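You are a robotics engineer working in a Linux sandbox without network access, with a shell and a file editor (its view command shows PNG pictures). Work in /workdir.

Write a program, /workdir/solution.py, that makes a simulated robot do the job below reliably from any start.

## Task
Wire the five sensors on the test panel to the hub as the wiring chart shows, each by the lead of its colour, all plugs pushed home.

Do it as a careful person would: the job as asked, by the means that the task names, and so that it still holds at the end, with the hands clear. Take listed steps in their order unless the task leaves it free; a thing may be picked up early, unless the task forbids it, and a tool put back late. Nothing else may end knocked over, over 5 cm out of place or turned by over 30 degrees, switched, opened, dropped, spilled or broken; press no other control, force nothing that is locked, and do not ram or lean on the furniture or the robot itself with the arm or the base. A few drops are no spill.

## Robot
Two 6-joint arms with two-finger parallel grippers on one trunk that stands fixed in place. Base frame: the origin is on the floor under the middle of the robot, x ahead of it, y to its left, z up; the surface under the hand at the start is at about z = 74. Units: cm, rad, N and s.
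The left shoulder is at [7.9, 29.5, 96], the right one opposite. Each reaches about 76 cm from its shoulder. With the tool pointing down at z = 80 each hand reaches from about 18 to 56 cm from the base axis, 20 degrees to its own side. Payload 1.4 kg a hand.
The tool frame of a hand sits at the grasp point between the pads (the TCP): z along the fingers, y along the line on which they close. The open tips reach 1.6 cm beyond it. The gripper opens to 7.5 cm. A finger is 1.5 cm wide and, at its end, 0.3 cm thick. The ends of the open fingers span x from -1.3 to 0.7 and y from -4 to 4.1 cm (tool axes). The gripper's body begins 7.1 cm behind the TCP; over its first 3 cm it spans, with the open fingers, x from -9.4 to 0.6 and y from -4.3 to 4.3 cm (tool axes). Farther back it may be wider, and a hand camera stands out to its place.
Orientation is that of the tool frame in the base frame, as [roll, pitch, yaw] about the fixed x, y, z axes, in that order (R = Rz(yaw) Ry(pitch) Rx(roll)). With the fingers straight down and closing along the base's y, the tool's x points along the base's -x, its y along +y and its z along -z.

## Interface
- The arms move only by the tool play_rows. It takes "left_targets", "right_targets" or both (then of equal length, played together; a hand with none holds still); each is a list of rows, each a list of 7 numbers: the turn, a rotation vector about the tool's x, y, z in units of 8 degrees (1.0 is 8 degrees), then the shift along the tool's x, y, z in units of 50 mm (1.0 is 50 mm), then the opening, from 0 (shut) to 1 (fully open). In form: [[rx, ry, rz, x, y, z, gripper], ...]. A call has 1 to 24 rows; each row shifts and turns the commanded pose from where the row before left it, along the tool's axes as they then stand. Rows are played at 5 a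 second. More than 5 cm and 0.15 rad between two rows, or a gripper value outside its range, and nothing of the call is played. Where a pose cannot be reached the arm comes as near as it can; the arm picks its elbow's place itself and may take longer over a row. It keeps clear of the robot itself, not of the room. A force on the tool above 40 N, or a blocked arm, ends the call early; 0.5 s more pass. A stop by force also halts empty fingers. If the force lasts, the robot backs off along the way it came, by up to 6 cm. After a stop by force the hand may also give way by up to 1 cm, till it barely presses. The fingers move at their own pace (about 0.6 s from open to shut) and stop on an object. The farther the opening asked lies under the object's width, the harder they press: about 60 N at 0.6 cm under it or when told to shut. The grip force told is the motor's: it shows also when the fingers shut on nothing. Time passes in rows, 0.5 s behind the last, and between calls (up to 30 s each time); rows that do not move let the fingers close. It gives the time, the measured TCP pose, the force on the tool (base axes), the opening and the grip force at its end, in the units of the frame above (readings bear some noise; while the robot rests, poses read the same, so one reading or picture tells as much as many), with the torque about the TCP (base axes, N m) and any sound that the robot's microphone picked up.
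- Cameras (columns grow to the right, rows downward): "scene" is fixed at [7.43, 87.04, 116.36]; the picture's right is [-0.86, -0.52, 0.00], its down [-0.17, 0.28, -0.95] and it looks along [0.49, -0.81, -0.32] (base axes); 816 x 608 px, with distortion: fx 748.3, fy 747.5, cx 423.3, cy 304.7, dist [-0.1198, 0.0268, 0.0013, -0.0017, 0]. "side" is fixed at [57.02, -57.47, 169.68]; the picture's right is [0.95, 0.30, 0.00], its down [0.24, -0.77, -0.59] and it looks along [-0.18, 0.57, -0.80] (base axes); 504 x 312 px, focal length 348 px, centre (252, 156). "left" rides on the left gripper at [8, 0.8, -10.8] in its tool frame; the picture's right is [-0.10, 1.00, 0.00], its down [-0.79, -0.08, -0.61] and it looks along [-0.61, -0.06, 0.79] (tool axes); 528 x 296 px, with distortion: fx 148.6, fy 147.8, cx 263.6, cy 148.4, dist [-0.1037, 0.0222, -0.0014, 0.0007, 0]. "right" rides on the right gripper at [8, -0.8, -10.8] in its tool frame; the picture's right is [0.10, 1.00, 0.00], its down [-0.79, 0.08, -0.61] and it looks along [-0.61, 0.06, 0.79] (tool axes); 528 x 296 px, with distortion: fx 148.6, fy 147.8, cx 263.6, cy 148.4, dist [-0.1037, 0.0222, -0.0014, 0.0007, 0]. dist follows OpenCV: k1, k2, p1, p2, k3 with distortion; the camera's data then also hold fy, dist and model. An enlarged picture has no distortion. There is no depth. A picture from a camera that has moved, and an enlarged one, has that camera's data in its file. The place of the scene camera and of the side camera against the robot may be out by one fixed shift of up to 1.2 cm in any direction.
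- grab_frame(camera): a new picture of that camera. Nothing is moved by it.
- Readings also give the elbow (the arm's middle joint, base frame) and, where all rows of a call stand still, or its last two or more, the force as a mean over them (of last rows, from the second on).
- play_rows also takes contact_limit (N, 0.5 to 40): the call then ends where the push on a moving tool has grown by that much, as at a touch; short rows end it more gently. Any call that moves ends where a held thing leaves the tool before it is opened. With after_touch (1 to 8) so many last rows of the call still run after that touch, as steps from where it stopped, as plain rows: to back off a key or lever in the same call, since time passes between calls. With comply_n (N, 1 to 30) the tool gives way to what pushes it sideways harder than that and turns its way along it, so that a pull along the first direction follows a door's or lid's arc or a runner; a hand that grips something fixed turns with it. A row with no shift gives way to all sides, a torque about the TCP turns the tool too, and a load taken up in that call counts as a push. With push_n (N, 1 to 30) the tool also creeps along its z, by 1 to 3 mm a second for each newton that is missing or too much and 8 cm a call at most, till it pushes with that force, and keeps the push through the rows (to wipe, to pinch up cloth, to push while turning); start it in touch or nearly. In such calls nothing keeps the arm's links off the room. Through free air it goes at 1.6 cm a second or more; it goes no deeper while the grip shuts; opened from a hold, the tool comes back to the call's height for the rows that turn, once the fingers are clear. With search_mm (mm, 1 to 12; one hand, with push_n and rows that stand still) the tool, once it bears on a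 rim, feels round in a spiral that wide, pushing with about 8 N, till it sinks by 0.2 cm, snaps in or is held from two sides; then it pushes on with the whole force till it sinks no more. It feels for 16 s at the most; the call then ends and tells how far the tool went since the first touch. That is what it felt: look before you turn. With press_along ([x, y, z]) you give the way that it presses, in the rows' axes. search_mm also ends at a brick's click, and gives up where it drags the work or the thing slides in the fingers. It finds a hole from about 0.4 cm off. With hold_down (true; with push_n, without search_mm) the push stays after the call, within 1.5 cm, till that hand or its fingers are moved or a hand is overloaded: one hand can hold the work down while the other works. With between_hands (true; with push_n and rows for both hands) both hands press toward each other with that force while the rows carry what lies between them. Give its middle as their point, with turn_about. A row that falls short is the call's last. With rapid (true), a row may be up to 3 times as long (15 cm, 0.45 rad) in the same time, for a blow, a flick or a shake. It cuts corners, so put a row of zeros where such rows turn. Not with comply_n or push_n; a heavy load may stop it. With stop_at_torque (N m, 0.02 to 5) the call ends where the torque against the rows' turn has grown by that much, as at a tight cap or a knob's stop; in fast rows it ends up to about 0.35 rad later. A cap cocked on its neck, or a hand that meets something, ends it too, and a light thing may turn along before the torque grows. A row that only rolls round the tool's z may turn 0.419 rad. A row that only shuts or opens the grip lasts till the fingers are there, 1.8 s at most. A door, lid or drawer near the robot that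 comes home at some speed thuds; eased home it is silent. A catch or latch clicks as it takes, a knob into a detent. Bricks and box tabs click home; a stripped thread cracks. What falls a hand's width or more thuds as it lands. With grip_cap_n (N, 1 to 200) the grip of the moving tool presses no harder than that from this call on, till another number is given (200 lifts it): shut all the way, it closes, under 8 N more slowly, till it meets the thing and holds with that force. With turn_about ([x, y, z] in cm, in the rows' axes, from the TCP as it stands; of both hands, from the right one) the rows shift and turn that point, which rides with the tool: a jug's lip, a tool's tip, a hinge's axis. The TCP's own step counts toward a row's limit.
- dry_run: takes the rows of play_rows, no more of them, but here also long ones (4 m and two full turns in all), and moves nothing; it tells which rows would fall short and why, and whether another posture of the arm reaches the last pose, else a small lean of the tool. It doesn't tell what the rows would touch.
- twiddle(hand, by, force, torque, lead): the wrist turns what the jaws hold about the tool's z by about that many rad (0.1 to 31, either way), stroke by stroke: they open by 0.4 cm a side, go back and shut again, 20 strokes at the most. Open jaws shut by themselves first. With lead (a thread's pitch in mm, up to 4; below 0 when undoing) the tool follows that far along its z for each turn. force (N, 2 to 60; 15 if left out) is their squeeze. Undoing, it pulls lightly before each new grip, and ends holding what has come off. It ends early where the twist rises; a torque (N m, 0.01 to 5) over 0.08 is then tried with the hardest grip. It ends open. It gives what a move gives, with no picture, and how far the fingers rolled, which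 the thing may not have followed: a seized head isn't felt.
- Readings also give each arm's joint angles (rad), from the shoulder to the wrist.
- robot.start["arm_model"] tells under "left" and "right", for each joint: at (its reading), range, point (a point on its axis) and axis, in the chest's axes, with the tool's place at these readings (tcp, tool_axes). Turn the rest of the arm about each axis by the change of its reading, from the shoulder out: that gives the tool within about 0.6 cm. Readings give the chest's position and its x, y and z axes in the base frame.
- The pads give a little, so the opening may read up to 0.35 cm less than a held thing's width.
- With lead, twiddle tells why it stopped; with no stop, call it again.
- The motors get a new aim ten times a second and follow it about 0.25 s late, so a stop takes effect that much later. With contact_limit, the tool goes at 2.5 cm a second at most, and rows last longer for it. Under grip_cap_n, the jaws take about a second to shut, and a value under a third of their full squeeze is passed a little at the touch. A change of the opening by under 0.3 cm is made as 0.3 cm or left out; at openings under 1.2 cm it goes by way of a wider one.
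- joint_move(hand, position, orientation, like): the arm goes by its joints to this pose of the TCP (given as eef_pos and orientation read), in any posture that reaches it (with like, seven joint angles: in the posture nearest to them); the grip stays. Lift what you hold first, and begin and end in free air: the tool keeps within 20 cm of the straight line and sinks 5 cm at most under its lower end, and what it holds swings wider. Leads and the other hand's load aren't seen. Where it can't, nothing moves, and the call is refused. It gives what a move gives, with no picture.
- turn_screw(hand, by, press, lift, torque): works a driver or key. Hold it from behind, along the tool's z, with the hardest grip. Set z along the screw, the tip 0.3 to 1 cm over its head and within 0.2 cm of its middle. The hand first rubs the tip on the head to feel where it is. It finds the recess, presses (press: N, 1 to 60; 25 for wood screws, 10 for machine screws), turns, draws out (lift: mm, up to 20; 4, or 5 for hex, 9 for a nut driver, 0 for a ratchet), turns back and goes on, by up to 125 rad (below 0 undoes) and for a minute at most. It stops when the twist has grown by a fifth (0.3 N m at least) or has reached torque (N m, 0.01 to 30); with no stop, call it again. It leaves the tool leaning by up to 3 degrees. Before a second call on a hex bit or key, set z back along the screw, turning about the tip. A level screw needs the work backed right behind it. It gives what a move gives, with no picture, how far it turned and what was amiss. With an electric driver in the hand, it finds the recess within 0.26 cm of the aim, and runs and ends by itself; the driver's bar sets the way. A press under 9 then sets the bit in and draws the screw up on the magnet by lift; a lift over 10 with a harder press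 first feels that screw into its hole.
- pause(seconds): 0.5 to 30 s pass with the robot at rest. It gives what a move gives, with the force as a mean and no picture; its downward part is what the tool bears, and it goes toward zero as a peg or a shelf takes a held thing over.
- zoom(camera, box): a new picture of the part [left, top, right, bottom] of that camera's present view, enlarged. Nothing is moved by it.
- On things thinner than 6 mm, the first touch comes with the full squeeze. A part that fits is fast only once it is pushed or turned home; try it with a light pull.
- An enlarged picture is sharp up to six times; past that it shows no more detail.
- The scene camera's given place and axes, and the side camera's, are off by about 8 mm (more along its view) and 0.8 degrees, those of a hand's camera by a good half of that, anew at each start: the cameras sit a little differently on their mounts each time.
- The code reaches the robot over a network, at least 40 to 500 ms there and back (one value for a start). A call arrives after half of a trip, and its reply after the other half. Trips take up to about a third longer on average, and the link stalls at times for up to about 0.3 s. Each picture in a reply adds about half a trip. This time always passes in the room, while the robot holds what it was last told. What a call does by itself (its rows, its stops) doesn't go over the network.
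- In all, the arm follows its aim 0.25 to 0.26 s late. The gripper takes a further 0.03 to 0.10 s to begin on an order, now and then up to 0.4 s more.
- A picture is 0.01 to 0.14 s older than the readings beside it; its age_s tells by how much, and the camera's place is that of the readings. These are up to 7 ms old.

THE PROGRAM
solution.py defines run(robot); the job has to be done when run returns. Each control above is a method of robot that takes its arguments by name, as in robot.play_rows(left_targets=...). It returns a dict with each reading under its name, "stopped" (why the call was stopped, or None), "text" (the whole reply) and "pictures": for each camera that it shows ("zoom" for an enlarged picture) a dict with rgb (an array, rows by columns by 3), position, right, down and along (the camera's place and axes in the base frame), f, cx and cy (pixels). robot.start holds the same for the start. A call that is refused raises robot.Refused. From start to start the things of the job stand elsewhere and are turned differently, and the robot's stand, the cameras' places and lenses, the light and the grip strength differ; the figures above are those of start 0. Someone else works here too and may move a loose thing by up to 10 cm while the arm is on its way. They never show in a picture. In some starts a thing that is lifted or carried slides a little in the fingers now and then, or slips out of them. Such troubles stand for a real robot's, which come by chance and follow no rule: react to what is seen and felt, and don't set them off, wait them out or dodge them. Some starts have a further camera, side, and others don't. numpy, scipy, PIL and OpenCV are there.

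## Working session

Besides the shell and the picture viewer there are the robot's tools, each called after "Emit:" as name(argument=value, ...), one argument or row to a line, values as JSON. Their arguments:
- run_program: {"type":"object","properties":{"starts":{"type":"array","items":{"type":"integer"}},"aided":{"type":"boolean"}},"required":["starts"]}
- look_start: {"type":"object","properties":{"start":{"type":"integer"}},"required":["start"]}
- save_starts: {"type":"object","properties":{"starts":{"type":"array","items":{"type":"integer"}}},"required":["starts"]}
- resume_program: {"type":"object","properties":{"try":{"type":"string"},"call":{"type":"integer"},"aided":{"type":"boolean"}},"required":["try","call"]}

Start 0 reads:
time_s: 0.0
left_eef_pos: [33.04, 21.7, 99.69]
left_orientation: [3.138, 0.0, 3.14]
left_contact_force: [0.5, -0.2, -0.2]
left_wrist_torque: [0.01, 0.02, 0.01]
left_opening: 7.5
left_gripper_force: 0.0
left_joint angles: [0.26, 0.206, 0.0, 1.531, 1.407, 1.574, 0.258]
left_elbow: [13.2, 28.09, 121.8]
right_eef_pos: [27.98, -43.46, 99.35]
right_orientation: [-3.128, -0.002, 3.138]
right_contact_force: [0.7, -0.3, 0.1]
right_wrist_torque: [-0.02, 0.0, -0.01]
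right_opening: 7.5
right_gripper_force: 0.1
right_joint angles: [-0.464, 0.087, 0.0, 1.681, 1.368, 1.585, -0.463]
right_elbow: [9.9, -31.9, 122.28]
chest position: [0.02, 0.01, 96.0]
chest axes: [[1.0, 0.0, 0.0], [0.0, 1.0, 0.0], [0.0, 0.0, 1.0]]
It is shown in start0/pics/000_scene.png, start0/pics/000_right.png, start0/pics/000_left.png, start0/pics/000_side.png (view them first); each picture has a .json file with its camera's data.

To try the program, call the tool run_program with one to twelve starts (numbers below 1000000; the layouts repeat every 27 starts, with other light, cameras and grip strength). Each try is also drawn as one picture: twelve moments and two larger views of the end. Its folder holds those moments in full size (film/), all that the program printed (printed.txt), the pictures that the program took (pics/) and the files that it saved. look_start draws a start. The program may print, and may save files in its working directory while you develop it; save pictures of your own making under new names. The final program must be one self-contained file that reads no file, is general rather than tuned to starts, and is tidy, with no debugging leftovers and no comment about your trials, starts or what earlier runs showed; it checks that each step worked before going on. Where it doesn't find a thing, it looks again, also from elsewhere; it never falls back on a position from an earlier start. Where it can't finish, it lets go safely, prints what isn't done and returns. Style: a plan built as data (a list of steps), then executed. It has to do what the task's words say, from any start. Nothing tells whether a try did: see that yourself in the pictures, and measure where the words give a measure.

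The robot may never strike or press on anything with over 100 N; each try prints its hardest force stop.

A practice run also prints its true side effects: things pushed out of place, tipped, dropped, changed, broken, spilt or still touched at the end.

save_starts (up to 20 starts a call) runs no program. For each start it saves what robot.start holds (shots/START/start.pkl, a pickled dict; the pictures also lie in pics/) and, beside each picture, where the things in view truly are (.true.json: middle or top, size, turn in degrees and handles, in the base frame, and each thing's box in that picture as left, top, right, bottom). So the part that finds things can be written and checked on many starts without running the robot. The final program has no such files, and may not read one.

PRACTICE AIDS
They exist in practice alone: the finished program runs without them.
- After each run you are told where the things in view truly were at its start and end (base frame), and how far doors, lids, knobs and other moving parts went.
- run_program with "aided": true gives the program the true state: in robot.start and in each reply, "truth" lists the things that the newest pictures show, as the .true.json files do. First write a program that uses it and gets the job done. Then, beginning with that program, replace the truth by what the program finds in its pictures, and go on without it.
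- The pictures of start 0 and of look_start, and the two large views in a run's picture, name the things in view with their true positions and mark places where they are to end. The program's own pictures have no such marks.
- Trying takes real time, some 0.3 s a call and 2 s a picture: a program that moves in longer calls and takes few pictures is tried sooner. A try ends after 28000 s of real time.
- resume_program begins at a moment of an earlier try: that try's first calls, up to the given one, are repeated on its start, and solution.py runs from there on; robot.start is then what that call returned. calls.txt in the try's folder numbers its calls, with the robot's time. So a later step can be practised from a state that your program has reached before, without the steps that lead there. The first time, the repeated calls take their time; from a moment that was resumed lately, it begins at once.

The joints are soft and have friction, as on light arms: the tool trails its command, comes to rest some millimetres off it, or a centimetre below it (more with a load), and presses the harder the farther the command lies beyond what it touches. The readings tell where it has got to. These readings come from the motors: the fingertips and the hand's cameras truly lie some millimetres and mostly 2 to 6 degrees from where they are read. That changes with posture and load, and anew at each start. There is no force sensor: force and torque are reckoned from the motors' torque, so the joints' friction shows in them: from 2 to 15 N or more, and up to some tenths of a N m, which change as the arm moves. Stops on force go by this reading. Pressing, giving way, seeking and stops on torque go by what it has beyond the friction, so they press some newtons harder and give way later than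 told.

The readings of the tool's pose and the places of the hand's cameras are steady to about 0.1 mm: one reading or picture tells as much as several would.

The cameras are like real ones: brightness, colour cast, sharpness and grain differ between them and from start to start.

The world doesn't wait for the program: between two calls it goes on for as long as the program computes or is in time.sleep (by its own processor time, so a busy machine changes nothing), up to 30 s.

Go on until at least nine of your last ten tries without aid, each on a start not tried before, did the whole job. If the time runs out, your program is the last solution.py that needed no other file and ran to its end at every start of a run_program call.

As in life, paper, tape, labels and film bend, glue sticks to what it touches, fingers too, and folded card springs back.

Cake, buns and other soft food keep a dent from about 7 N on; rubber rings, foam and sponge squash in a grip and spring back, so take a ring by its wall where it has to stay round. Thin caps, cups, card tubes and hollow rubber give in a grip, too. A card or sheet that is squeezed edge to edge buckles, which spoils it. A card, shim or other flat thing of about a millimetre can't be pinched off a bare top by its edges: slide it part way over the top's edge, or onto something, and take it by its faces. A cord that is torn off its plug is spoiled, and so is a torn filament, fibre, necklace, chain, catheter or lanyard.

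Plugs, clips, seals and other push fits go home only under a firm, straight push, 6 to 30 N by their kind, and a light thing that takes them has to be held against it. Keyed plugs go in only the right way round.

```bash
cd /workdir; ls -laR . | head -50; cat start0/pics/*.json; nproc; free -g; python3 -c "import cv2, scipy, numpy; print(cv2.__version__, scipy.__version__, numpy.__version__)"; pip list 2>/dev/null
```

```text
.:
total 16
drwxr-xr-x  4 agent agent 4096 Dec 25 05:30 .
drwxr-xr-x 22 root  root  4096 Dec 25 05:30 ..
drwxr-xr-x  2 agent agent 4096 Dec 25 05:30 pics
drwxr-xr-x  3 agent agent 4096 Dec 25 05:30 start0

./pics:
total 8
drwxr-xr-x 2 agent agent 4096 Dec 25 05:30 .
drwxr-xr-x 4 agent agent 4096 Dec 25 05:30 ..

./start0:
total 12
drwxr-xr-x 3 agent agent 4096 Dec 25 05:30 .
drwxr-xr-x 4 agent agent 4096 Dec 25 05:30 ..
drwxr-xr-x 2 agent agent 4096 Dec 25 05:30 pics

./start0/pics:
total 1312
drwxr-xr-x 2 agent agent   4096 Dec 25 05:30 .
drwxr-xr-x 3 agent agent   4096 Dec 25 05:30 ..
-rw-r--r-- 1 agent agent    274 Jan  1  1970 000_left.json
-rw-r--r-- 1 agent agent 205117 Jan  1  1970 000_left.png
-rw-r--r-- 1 agent agent    277 Jan  1  1970 000_right.json
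-rw-r--r-- 1 agent agent 236873 Jan  1  1970 000_right.png
-rw-r--r-- 1 agent agent    272 Jan  1  1970 000_scene.json
-rw-r--r-- 1 agent agent 623912 Jan  1  1970 000_scene.png
-rw-r--r-- 1 agent agent    194 Jan  1  1970 000_side.json
-rw-r--r-- 1 agent agent 245430 Jan  1  1970 000_side.png
{"position": [25.02, 22.55, 110.47], "right": [0.1001, 0.9949, 0.0046], "down": [0.787, -0.082, 0.6114], "along": [0.6088, -0.0576, -0.7912], "f": 148.6, "cx": 263.6, "cy": 148.4, "fy": 147.8, "dist": [-0.1037, 0.0222, -0.0014, 0.0007, 0], "model": "radial", "age_s": 0.019}{"position": [20.03, -44.03, 110.26], "right": [-0.0943, 0.9954, -0.0133], "down": [0.7881, 0.0828, 0.6099], "along": [0.6083, 0.0471, -0.7923], "f": 148.6, "cx": 263.6, "cy": 148.4, "fy": 147.8, "dist": [-0.1037, 0.0222, -0.0014, 0.0007, 0], "model": "radial", "age_s": 0.045}{"position": [7.43, 87.04, 116.36], "right": [-0.8566, -0.516, 0.0], "down": [-0.1657, 0.275, -0.9471], "along": [0.4887, -0.8112, -0.321], "f": 748.3, "cx": 423.3, "cy": 304.7, "fy": 747.5, "dist": [-0.1198, 0.0268, 0.0013, -0.0017, 0], "model": "radial", "age_s": 0.022}{"position": [57.02, -57.47, 169.68], "right": [0.9532, 0.3023, 0.0], "down": [0.243, -0.7664, -0.5946], "along": [-0.1797, 0.5668, -0.804], "f": 348.5, "cx": 252.0, "cy": 156.0, "age_s": 0.031}2
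               total        used        free      shared  buff/cache   available
Mem:               3           0           3           0           0           3
Swap:              0           0           0
4.12.0 1.16.1 2.3.5
```

View /workdir/start0/pics/000_scene.png

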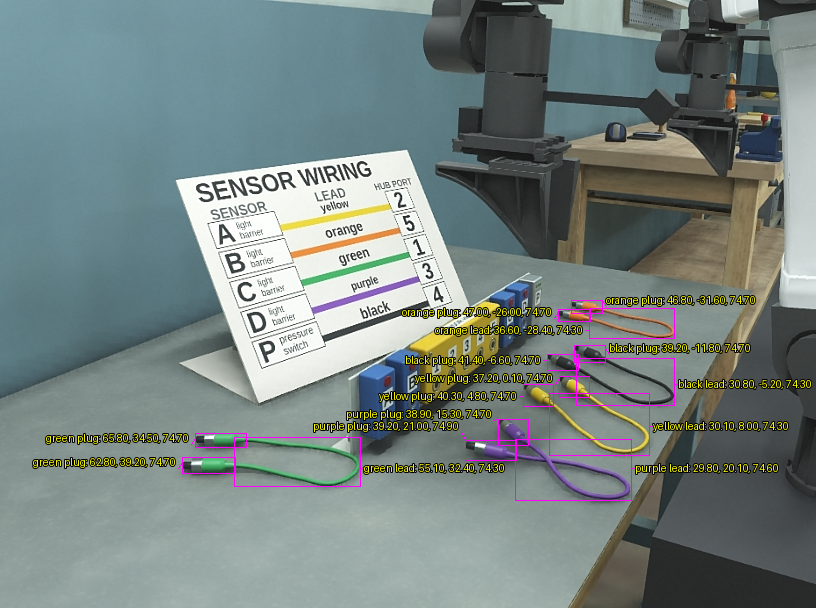

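View /workdir/start0/pics/000_right.png

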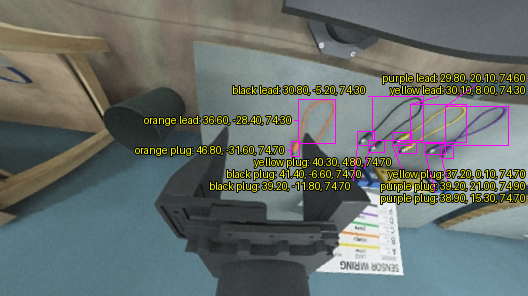

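View /workdir/start0/pics/000_left.png

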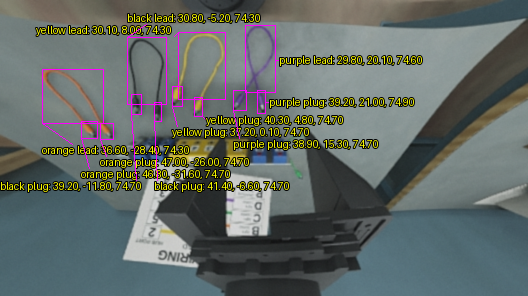

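View /workdir/start0/pics/000_side.png

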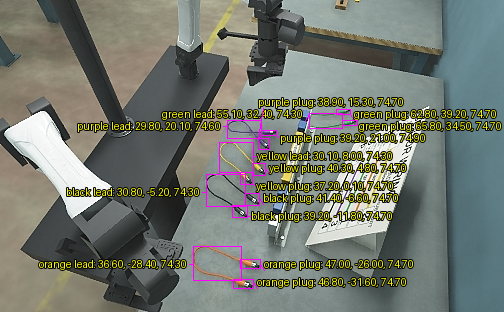

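Emit:
save_starts(
  starts=[0,1,2,3,4,5,6,7,8,9,10,11,12,13,14,15,16,17,18,19],
)

```text
shots/0: start.pkl, pics/000_scene.true.json, pics/000_right.true.json, pics/000_left.true.json, pics/000_side.true.json
shots/1: start.pkl, pics/000_scene.true.json, pics/000_right.true.json, pics/000_left.true.json, pics/000_side.true.json
shots/2: start.pkl, pics/000_scene.true.json, pics/000_right.true.json, pics/000_left.true.json, pics/000_side.true.json
shots/3: start.pkl, pics/000_scene.true.json, pics/000_right.true.json, pics/000_left.true.json, pics/000_side.true.json
shots/4: start.pkl, pics/000_scene.true.json, pics/000_right.true.json, pics/000_left.true.json, pics/000_side.true.json
shots/5: start.pkl, pics/000_scene.true.json, pics/000_right.true.json, pics/000_left.true.json, pics/000_side.true.json
shots/6: start.pkl, pics/000_scene.true.json, pics/000_right.true.json, pics/000_left.true.json, pics/000_side.true.json
shots/7: start.pkl, pics/000_scene.true.json, pics/000_right.true.json, pics/000_left.true.json, pics/000_side.true.json
shots/8: start.pkl, pics/000_scene.true.json, pics/000_right.true.json, pics/000_left.true.json, pics/000_side.true.json
shots/9: start.pkl, pics/000_scene.true.json, pics/000_right.true.json, pics/000_left.true.json, pics/000_side.true.json
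shots/10: start.pkl, pics/000_scene.true.json, pics/000_right.true.json, pics/000_left.true.json, pics/000_side.true.json
shots/11: start.pkl, pics/000_scene.true.json, pics/000_right.true.json, pics/000_left.true.json, pics/000_side.true.json
shots/12: start.pkl, pics/000_scene.true.json, pics/000_right.true.json, pics/000_left.true.json, pics/000_side.true.json
shots/13: start.pkl, pics/000_scene.true.json, pics/000_right.true.json, pics/000_left.true.json, pics/000_side.true.json
shots/14: start.pkl, pics/000_scene.true.json, pics/000_right.true.json, pics/000_left.true.json, pics/000_side.true.json
shots/15: start.pkl, pics/000_scene.true.json, pics/000_right.true.json, pics/000_left.true.json, pics/000_side.true.json
shots/16: start.pkl, pics/000_scene.true.json, pics/000_right.true.json, pics/000_left.true.json, pics/000_side.true.json
shots/17: start.pkl, pics/000_scene.true.json, pics/000_right.true.json, pics/000_left.true.json, pics/000_side.true.json
shots/18: start.pkl, pics/000_scene.true.json, pics/000_right.true.json, pics/000_left.true.json, pics/000_side.true.json
shots/19: start.pkl, pics/000_scene.true.json, pics/000_right.true.json, pics/000_left.true.json, pics/000_side.true.json
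```

Emit:
save_starts(
  starts=[20,21,22,23,24,25,26,27,28,29,30,31,32,33,34,35,36,37,38,39],
)

```text
shots/20: start.pkl, pics/000_scene.true.json, pics/000_right.true.json, pics/000_left.true.json, pics/000_side.true.json
shots/21: start.pkl, pics/000_scene.true.json, pics/000_right.true.json, pics/000_left.true.json, pics/000_side.true.json
shots/22: start.pkl, pics/000_scene.true.json, pics/000_right.true.json, pics/000_left.true.json, pics/000_side.true.json
shots/23: start.pkl, pics/000_scene.true.json, pics/000_right.true.json, pics/000_left.true.json, pics/000_side.true.json
shots/24: start.pkl, pics/000_scene.true.json, pics/000_right.true.json, pics/000_left.true.json, pics/000_side.true.json
shots/25: start.pkl, pics/000_scene.true.json, pics/000_right.true.json, pics/000_left.true.json, pics/000_side.true.json
shots/26: start.pkl, pics/000_scene.true.json, pics/000_right.true.json, pics/000_left.true.json, pics/000_side.true.json
shots/27: start.pkl, pics/000_scene.true.json, pics/000_right.true.json, pics/000_left.true.json, pics/000_side.true.json
shots/28: start.pkl, pics/000_scene.true.json, pics/000_right.true.json, pics/000_left.true.json, pics/000_side.true.json
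shots/29: start.pkl, pics/000_scene.true.json, pics/000_right.true.json, pics/000_left.true.json, pics/000_side.true.json
shots/30: start.pkl, pics/000_scene.true.json, pics/000_right.true.json, pics/000_left.true.json, pics/000_side.true.json
shots/31: start.pkl, pics/000_scene.true.json, pics/000_right.true.json, pics/000_left.true.json, pics/000_side.true.json
shots/32: start.pkl, pics/000_scene.true.json, pics/000_right.true.json, pics/000_left.true.json, pics/000_side.true.json
shots/33: start.pkl, pics/000_scene.true.json, pics/000_right.true.json, pics/000_left.true.json, pics/000_side.true.json
shots/34: start.pkl, pics/000_scene.true.json, pics/000_right.true.json, pics/000_left.true.json, pics/000_side.true.json
shots/35: start.pkl, pics/000_scene.true.json, pics/000_right.true.json, pics/000_left.true.json, pics/000_side.true.json
shots/36: start.pkl, pics/000_scene.true.json, pics/000_right.true.json, pics/000_left.true.json, pics/000_side.true.json
shots/37: start.pkl, pics/000_scene.true.json, pics/000_right.true.json, pics/000_left.true.json, pics/000_side.true.json
shots/38: start.pkl, pics/000_scene.true.json, pics/000_right.true.json, pics/000_left.true.json, pics/000_side.true.json
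shots/39: start.pkl, pics/000_scene.true.json, pics/000_right.true.json, pics/000_left.true.json, pics/000_side.true.json
```

```bash
cd /workdir; ls -la shots/0 shots/0/pics; cat shots/0/pics/000_scene.true.json; python3 -c "
import pickle
d=pickle.load(open('shots/0/start.pkl','rb'))
for k,v in d.items():
    if k=='pictures':
        for c,p in v.items(): print(c,{a:(b if a!='rgb' else b.shape) for a,b in p.items()})
    else: print(k,repr(v))
"
```

```text
shots/0:
total 2848
drwxr-xr-x  3 agent agent    4096 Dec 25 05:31 .
drwxr-xr-x 42 agent agent    4096 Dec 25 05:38 ..
drwxr-xr-x  2 agent agent    4096 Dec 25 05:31 pics
-rw-r--r--  1 agent agent 2903235 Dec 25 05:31 start.pkl

shots/0/pics:
total 1304
drwxr-xr-x 2 agent agent   4096 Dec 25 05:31 .
drwxr-xr-x 3 agent agent   4096 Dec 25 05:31 ..
-rw-r--r-- 1 agent agent    274 Jan  1  1970 000_left.json
-rw-r--r-- 1 agent agent 192393 Jan  1  1970 000_left.png
-rw-r--r-- 1 agent agent   2516 Jan  1  1970 000_left.true.json
-rw-r--r-- 1 agent agent    277 Jan  1  1970 000_right.json
-rw-r--r-- 1 agent agent 233399 Jan  1  1970 000_right.png
-rw-r--r-- 1 agent agent   2499 Jan  1  1970 000_right.true.json
-rw-r--r-- 1 agent agent    272 Jan  1  1970 000_scene.json
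-rw-r--r-- 1 agent agent 633474 Jan  1  1970 000_scene.png
-rw-r--r-- 1 agent agent   2617 Jan  1  1970 000_scene.true.json
-rw-r--r-- 1 agent agent    194 Jan  1  1970 000_side.json
-rw-r--r-- 1 agent agent 232661 Jan  1  1970 000_side.png
-rw-r--r-- 1 agent agent   2617 Jan  1  1970 000_side.true.json
{"time_s": 0.0, "things": [{"name": "yellow lead", "centre": [30.1, 8.0, 74.3], "corners": [[27.1, 13.0, 74.2], [24.9, 8.8, 74.2], [34.7, 1.8, 74.7], [37.7, 6.4, 74.7]], "top_z": 74.7, "box": [549, 393, 649, 455]}, {"name": "yellow plug", "centre": [40.3, 4.8, 74.7], "size": [1.5, 1.5, 4.5], "yaw": -122.0, "tilt": 90, "foot_top_z": [74.0, 75.5], "box": [523, 384, 553, 406]}, {"name": "yellow plug", "centre": [37.2, 0.1, 74.7], "size": [1.5, 1.5, 4.5], "yaw": -123.0, "tilt": 90, "foot_top_z": [74.0, 75.5], "box": [559, 376, 589, 397]}, {"name": "orange lead", "centre": [36.6, -28.4, 74.3], "corners": [[31.5, -25.6, 74.2], [32.1, -30.7, 74.2], [43.7, -31.5, 74.7], [44.0, -25.9, 74.7]], "top_z": 74.7, "box": [589, 308, 674, 338]}, {"name": "orange plug", "centre": [47.0, -26.0, 74.7], "size": [1.5, 1.5, 4.5], "yaw": -92.0, "tilt": 90, "foot_top_z": [74.0, 75.5], "box": [558, 309, 590, 321]}, {"name": "orange plug", "centre": [46.8, -31.6, 74.7], "size": [1.5, 1.5, 4.5], "yaw": -92.0, "tilt": 90, "foot_top_z": [74.0, 75.5], "box": [571, 300, 602, 313]}, {"name": "green lead", "centre": [55.1, 32.4, 74.3], "corners": [[60.2, 37.6, 74.7], [49.5, 33.7, 74.2], [50.8, 29.0, 74.2], [63.2, 32.8, 74.7]], "top_z": 74.7, "box": [234, 437, 360, 486]}, {"name": "green plug", "centre": [62.8, 39.2, 74.7], "size": [1.5, 1.5, 4.5], "yaw": -57.0, "tilt": 90, "foot_top_z": [74.0, 75.5], "box": [182, 457, 235, 473]}, {"name": "green plug", "centre": [65.8, 34.5, 74.7], "size": [1.5, 1.5, 4.5],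 "yaw": -57.0, "tilt": 90, "foot_top_z": [74.0, 75.5], "box": [195, 433, 246, 447]}, {"name": "purple lead", "centre": [29.8, 20.1, 74.6], "corners": [[24.9, 22.5, 74.4], [24.1, 19.1, 74.2], [36.3, 17.0, 74.8], [36.2, 20.3, 74.7]], "top_z": 75.1, "box": [515, 439, 631, 500]}, {"name": "purple plug", "centre": [39.2, 21.0, 74.9], "size": [1.5, 1.5, 4.5], "yaw": 103.0, "tilt": 94, "foot_top_z": [74.0, 75.8], "box": [465, 440, 516, 460]}, {"name": "purple plug", "centre": [38.9, 15.3, 74.7], "size": [1.5, 1.5, 4.5], "yaw": 56.0, "tilt": 90, "foot_top_z": [74.0, 75.5], "box": [498, 419, 528, 445]}, {"name": "black lead", "centre": [30.8, -5.2, 74.3], "corners": [[27.6, -0.7, 74.2], [25.3, -4.9, 74.2], [36.4, -10.6, 74.7], [38.6, -5.5, 74.7]], "top_z": 74.7, "box": [576, 358, 674, 405]}, {"name": "black plug", "centre": [41.4, -6.6, 74.7], "size": [1.5, 1.5, 4.5], "yaw": -113.0, "tilt": 90, "foot_top_z": [74.0, 75.5], "box": [547, 354, 578, 370]}, {"name": "black plug", "centre": [39.2, -11.8, 74.7], "size": [1.5, 1.5, 4.5], "yaw": -113.0, "tilt": 90, "foot_top_z": [74.0, 75.5], "box": [574, 345, 605, 362]}]}stopped None
text 'time_s: 0.0\nleft_eef_pos: [33.04, 21.7, 99.69]\nleft_orientation: [3.138, 0.0, 3.14]\nleft_contact_force: [0.5, -0.2, -0.2]\nleft_wrist_torque: [0.01, 0.02, 0.01]\nleft_opening: 7.5\nleft_gripper_force: 0.0\nleft_joint angles: [0.26, 0.206, 0.0, 1.531, 1.407, 1.574, 0.258]\nleft_elbow: [13.2, 28.09, 121.8]\nright_eef_pos: [27.98, -43.46, 99.35]\nright_orientation: [-3.128, -0.002, 3.138]\nright_contact_force: [0.7, -0.3, 0.1]\nright_wrist_torque: [-0.02, 0.0, -0.01]\nright_opening: 7.5\nright_gripper_force: 0.1\nright_joint angles: [-0.464, 0.087, 0.0, 1.681, 1.368, 1.585, -0.463]\nright_elbow: [9.9, -31.9, 122.28]\nchest position: [0.02, 0.01, 96.0]\nchest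 axes: [[1.0, 0.0, 0.0], [0.0, 1.0, 0.0], [0.0, 0.0, 1.0]]'
time_s 0.0
left_eef_pos [33.04, 21.7, 99.69]
left_orientation [3.138, 0.0, 3.14]
left_contact_force [0.5, -0.2, -0.2]
left_wrist_torque [0.01, 0.02, 0.01]
left_opening 7.5
left_gripper_force 0.0
left_joint angles [0.26, 0.206, 0.0, 1.531, 1.407, 1.574, 0.258]
left_elbow [13.2, 28.09, 121.8]
right_eef_pos [27.98, -43.46, 99.35]
right_orientation [-3.128, -0.002, 3.138]
right_contact_force [0.7, -0.3, 0.1]
right_wrist_torque [-0.02, 0.0, -0.01]
right_opening 7.5
right_gripper_force 0.1
right_joint angles [-0.464, 0.087, 0.0, 1.681, 1.368, 1.585, -0.463]
right_elbow [9.9, -31.9, 122.28]
chest position [0.02, 0.01, 96.0]
chest axes [[1.0, 0.0, 0.0], [0.0, 1.0, 0.0], [0.0, 0.0, 1.0]]
scene {'position': array([  7.43,  87.04, 116.36]), 'right': array([-0.8566, -0.516 ,  0.    ]), 'down': array([-0.1657,  0.275 , -0.9471]), 'along': array([ 0.4887, -0.8112, -0.321 ]), 'f': 748.3, 'cx': 423.3, 'cy': 304.7, 'fy': 747.5, 'dist': array([-0.1198,  0.0268,  0.0013, -0.0017,  0.    ]), 'model': 'radial', 'age_s': 0.022, 'rgb': (608, 816, 3)}
right {'position': array([ 20.03, -44.03, 110.26]), 'right': array([-0.0943,  0.9954, -0.0133]), 'down': array([0.7881, 0.0828, 0.6099]), 'along': array([ 0.6083,  0.0471, -0.7923]), 'f': 148.6, 'cx': 263.6, 'cy': 148.4, 'fy': 147.8, 'dist': array([-0.1037,  0.0222, -0.0014,  0.0007,  0.    ]), 'model': 'radial', 'age_s': 0.045, 'rgb': (296, 528, 3)}
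left {'position': array([ 25.02,  22.55, 110.47]), 'right': array([0.1001, 0.9949, 0.0046]), 'down': array([ 0.787 , -0.082 ,  0.6114]), 'along': array([ 0.6088, -0.0576, -0.7912]), 'f': 148.6, 'cx': 263.6, 'cy': 148.4, 'fy': 147.8, 'dist': array([-0.1037,  0.0222, -0.0014,  0.0007,  0.    ]), 'model': 'radial', 'age_s': 0.019, 'rgb': (296, 528, 3)}
side {'position': array([ 57.02, -57.47, 169.68]), 'right': array([0.9532, 0.3023, 0.    ]), 'down': array([ 0.243 , -0.7664, -0.5946]), 'along': array([-0.1797,  0.5668, -0.804 ]), 'f': 348.5, 'cx': 252.0, 'cy': 156.0, 'age_s': 0.031, 'rgb': (312, 504, 3)}
arm_model {'left': {'at': [0.26075, 0.20612, 0.0, 1.53083, 1.40621, 1.57411, 0.25866], 'range': [[-2.58309, 3.01942], [-1.53589, 2.05949], [0.0, 0.0], [0.03491, 3.05433], [-1.53589, 1.53589], [0.03491, 3.10669], [-2.05949, 2.05949]], 'point': [[6.0, 30.0, -4.09], [7.93, 29.48, 0.0], [7.93, 29.48, 0.0], [13.15, 28.09, 25.84], [37.46, 21.6, 27.7], [41.26, 20.59, 20.3], [37.44, 21.62, 16.77]], 'axis': [[0.0, 0.0, -1.0], [0.2579, 0.9662, 0.0], [0.0, 0.0, 0.0], [0.2579, 0.9662, 0.0], [0.2579, 0.9662, 0.0], [0.9662, -0.2579, -0.0016], [0.0007, -0.0037, 1.0]], 'slides': [False, False, False, False, False, False, False], 'tcp': [33.03, 21.68, 3.68], 'tool_axes': [[-1.0, 0.0021, 0.0007], [0.0021, 1.0, 0.0037], [-0.0007, 0.0037, -1.0]]}, 'right': {'at': [-0.46478, 0.08762, 0.0, 1.6804, 1.36869, 1.58458, -0.46181], 'range': [[-2.58309, 3.01942], [-1.53589, 2.05949], [0.0, 0.0], [0.03491, 3.05433], [-1.53589, 1.53589], [0.03491, 3.10669], [-2.05949, 2.05949]], 'point': [[6.0, -30.0, -4.09], [7.79, -30.89, 0.0], [7.79, -30.89, 0.0], [9.85, -31.93, 26.3], [32.38, -43.23, 27.38], [35.94, -45.01, 20.0], [32.4, -43.3, 16.45]], 'axis': [[0.0, 0.0, 1.0], [0.4483, 0.8939, 0.0], [0.0, 0.0, 0.0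], [0.4483, 0.8939, 0.0], [0.4483, 0.8939, 0.0], [-0.8939, 0.4483, -0.0049], [-0.0018, -0.0145, -0.9999]], 'slides': [False, False, False, False, False, False, False], 'tcp': [27.98, -43.47, 3.36], 'tool_axes': [[-1.0, 0.0031, 0.0018], [0.0031, 0.9999, -0.0145], [-0.0018, -0.0145, -0.9999]]}}
```

```bash
cd /workdir; mkdir -p tmp; cat > mont.py <<'E'
import sys, cv2, numpy as np
def mont(files, out, cols, scale=1.0, labels=None):
    ims=[cv2.imread(f) if isinstance(f,str) else f for f in files]
    ims=[cv2.resize(i,None,fx=scale,fy=scale,interpolation=cv2.INTER_AREA if scale<1 else cv2.INTER_CUBIC) for i in ims]
    h=max(i.shape[0] for i in ims); w=max(i.shape[1] for i in ims)
    rows=(len(ims)+cols-1)//cols
    M=np.zeros((rows*h,cols*w,3),np.uint8)
    for k,i in enumerate(ims):
        r,c=divmod(k,cols); M[r*h:r*h+i.shape[0],c*w:c*w+i.shape[1]]=i
        lab=labels[k] if labels else (files[k][-22:] if isinstance(files[k],str) else str(k))
        cv2.putText(M,str(lab),(c*w+3,r*h+14),cv2.FONT_HERSHEY_SIMPLEX,0.45,(0,0,255),1)
    cv2.imwrite(out,M)
if __name__=='__main__':
    mont(sys.argv[4:],sys.argv[1],int(sys.argv[2]),float(sys.argv[3]))
E
python3 -c "
from mont import mont
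mont([f'shots/{i}/pics/000_scene.png' for i in range(12)],'tmp/a.png',4,0.6,list(range(12)))
mont([f'shots/{i}/pics/000_scene.png' for i in range(12,28)],'tmp/b.png',4,0.6,list(range(12,28)))
"
```

```text
(no output)
```

View /workdir/tmp/a.png

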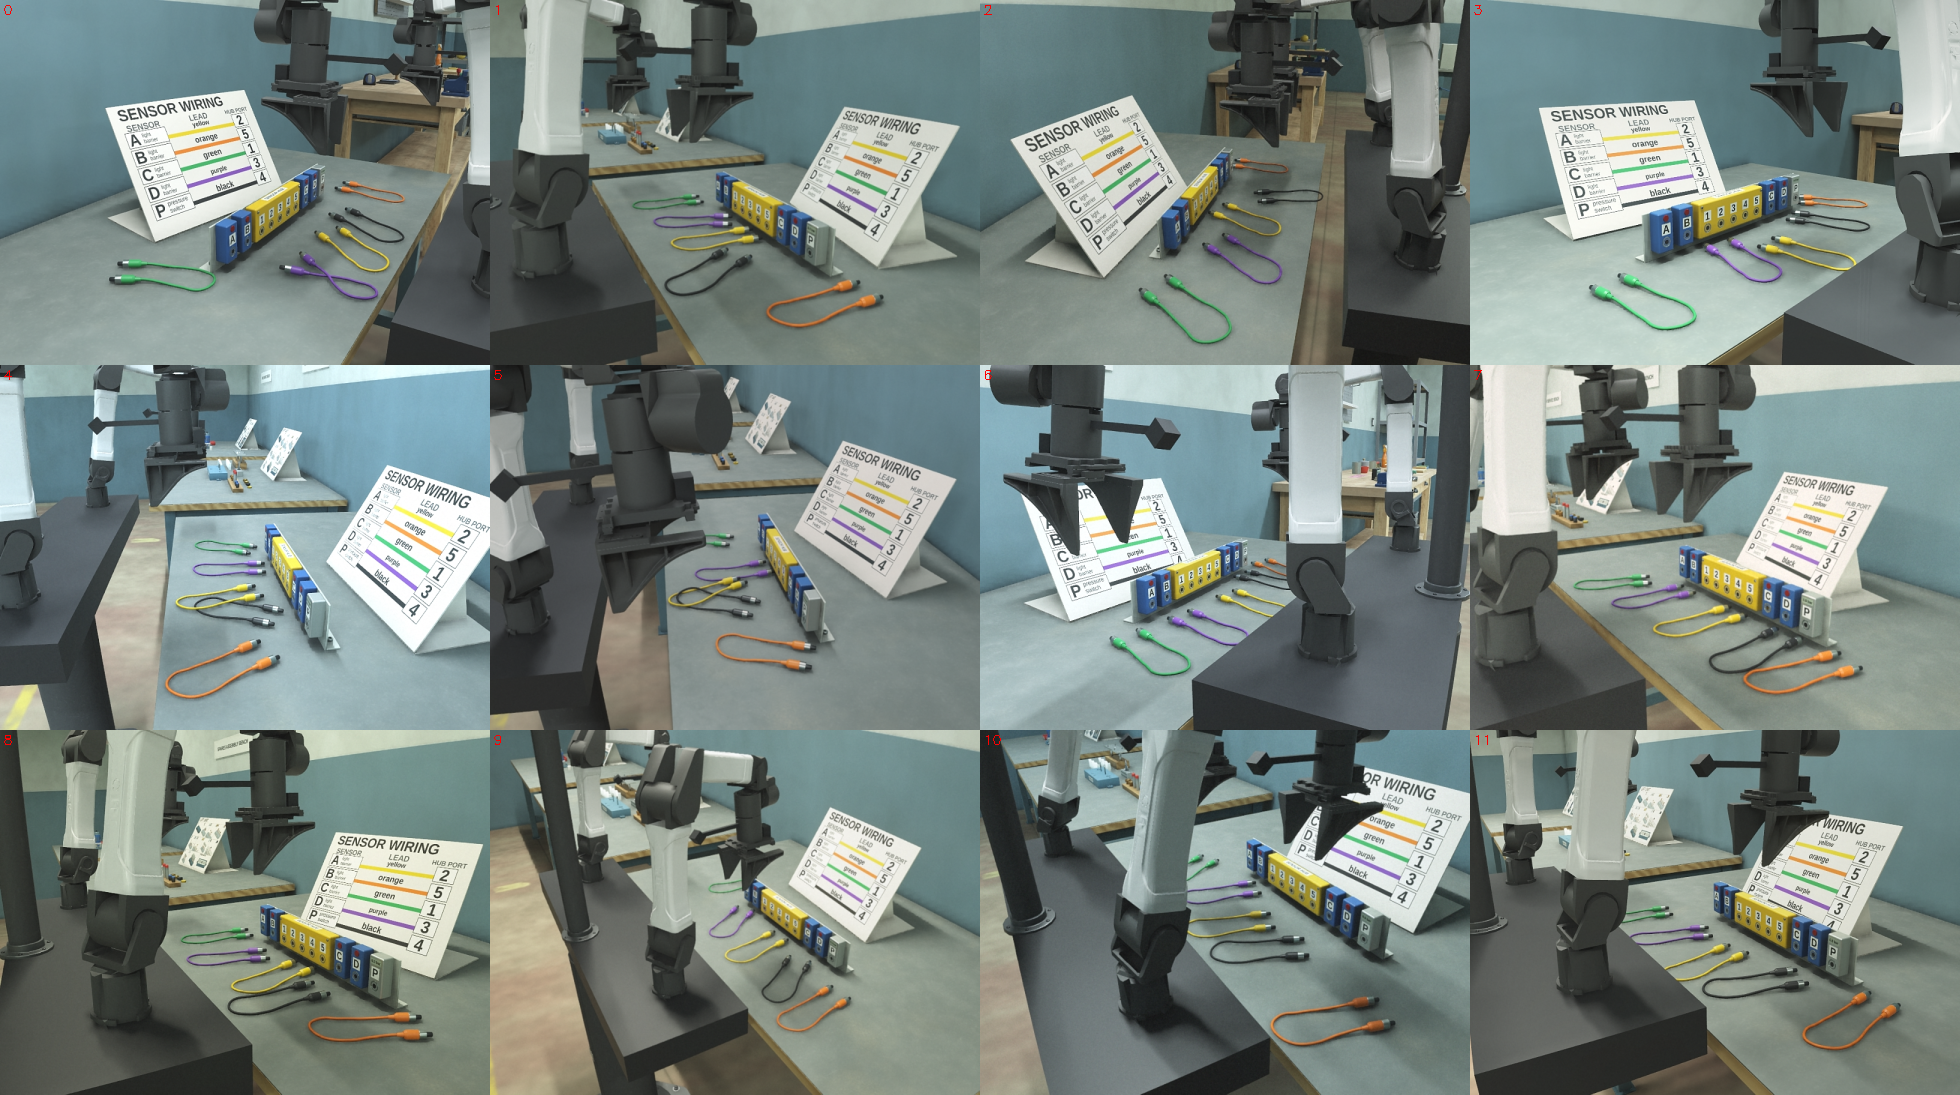

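View /workdir/tmp/b.png

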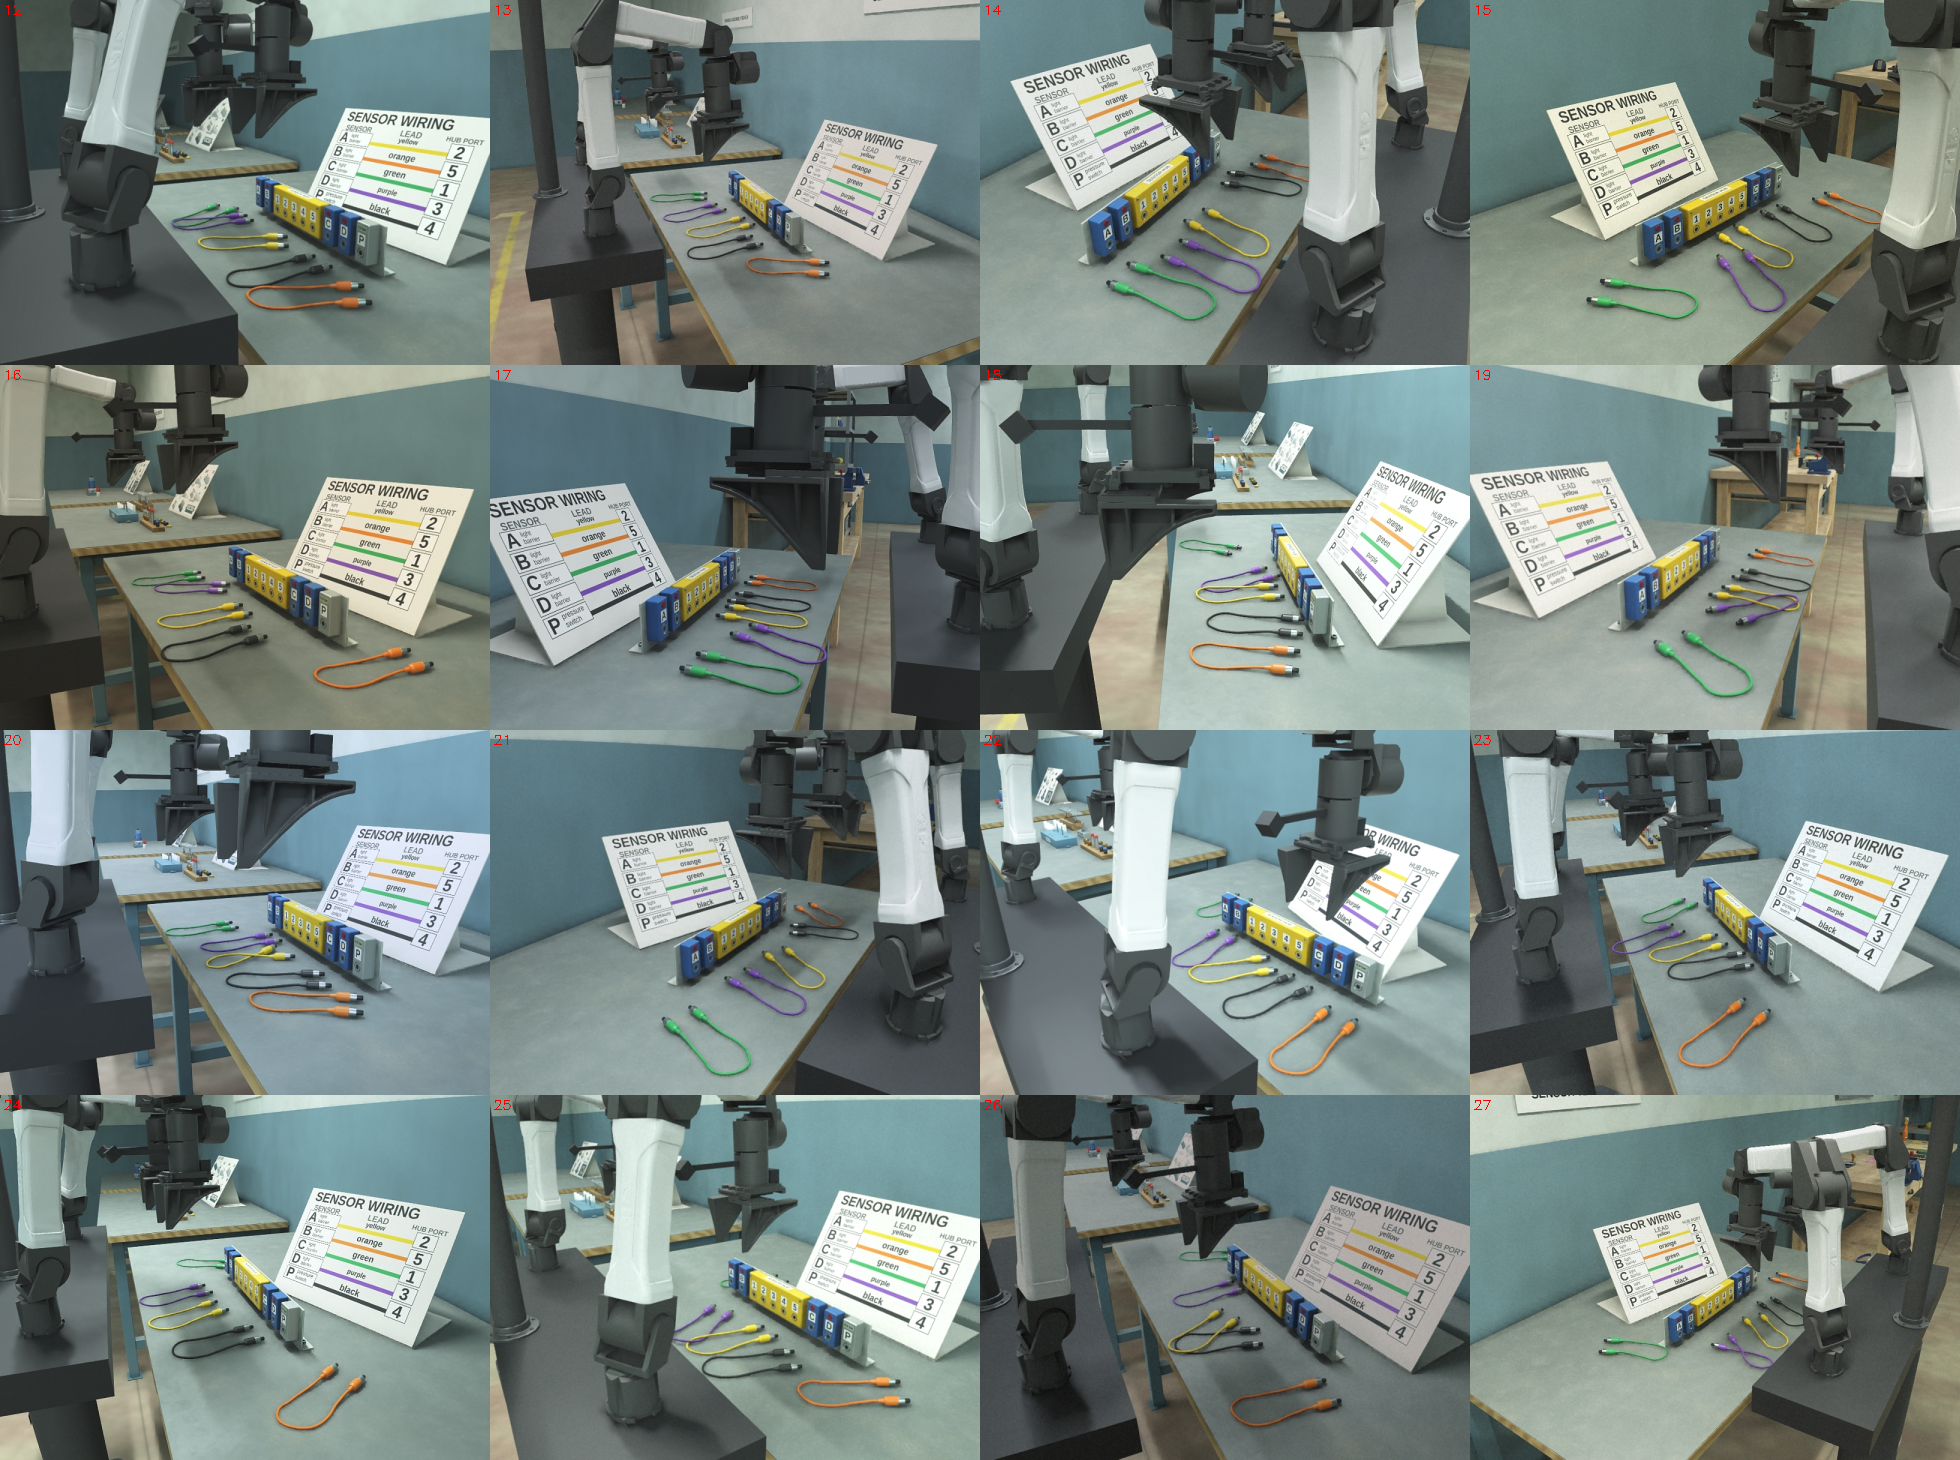

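```bash
cd /workdir; cat > plotlay.py <<'E'
import json,glob,pickle,numpy as np,cv2
from mont import mont
COL=dict(yellow=(0,220,220),orange=(0,130,255),green=(0,180,0),purple=(200,0,150),black=(0,0,0))
ims=[]
for s in range(27):
    th={}
    for f in glob.glob(f'shots/{s}/pics/*.true.json'):
        for t in json.load(open(f))['things']:
            th[(t['name'],tuple(t['centre']))]=t
    d=pickle.load(open(f'shots/{s}/start.pkl','rb'))
    im=np.full((260,400,3),255,np.uint8)
    P=lambda x,y:(int(200-y*4),int(330-x*4))
    for x in range(20,80,10): cv2.line(im,P(x,-50),P(x,50),(220,220,220))
    for y in range(-40,50,10): cv2.line(im,P(0,y),P(90,y),(220,220,220))
    for t in th.values():
        c=COL[t['name'].split()[0]]
        if 'plug' in t['name']:
            a=np.radians(t['yaw']); 
            v=np.array([-np.sin(a),np.cos(a)])*2.25
            cv2.line(im,P(*(t['centre'][:2]-v)),P(*(t['centre'][:2]+v)),c,5)
        else:
            cv2.polylines(im,[np.array([P(*p[:2]) for p in t['corners']])],True,c,1)
    ims.append(im)
    print(s,list(d['pictures']),d['left_eef_pos'],d['right_eef_pos'],d['pictures']['scene']['position'],d['pictures']['scene']['rgb'].shape,d['pictures']['scene']['f'],d['pictures']['left']['rgb'].shape,d['pictures']['left']['f'],d['chest position'], [ (t['centre'][2],t['tilt']) for t in th.values() if 'plug' in t['name'] and t['tilt']!=90], np.median([t['centre'][2] for t in th.values() if 'plug' in t['name']]))
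mont(ims,'tmp/a.png',5,1.0)
E
python3 plotlay.py
```

```text
0 ['scene', 'right', 'left', 'side'] [33.04, 21.7, 99.69] [27.98, -43.46, 99.35] [  7.43  87.04 116.36] (608, 816, 3) 748.3 (296, 528, 3) 148.6 [0.02, 0.01, 96.0] [(74.9, 94)] 74.7
1 ['scene', 'right', 'left', 'side'] [28.02, 43.55, 99.37] [28.95, -16.56, 99.65] [  7.55 -81.28 108.91] (608, 816, 3) 711.2 (296, 528, 3) 148.6 [0.01, 0.01, 96.01] [] 74.7Traceback (most recent call last):
  File "/workdir/plotlay.py", line 16, in <module>
    c=COL[t['name'].split()[0]]
      ~~~^^^^^^^^^^^^^^^^^^^^^^
KeyError: 'wiring'
```

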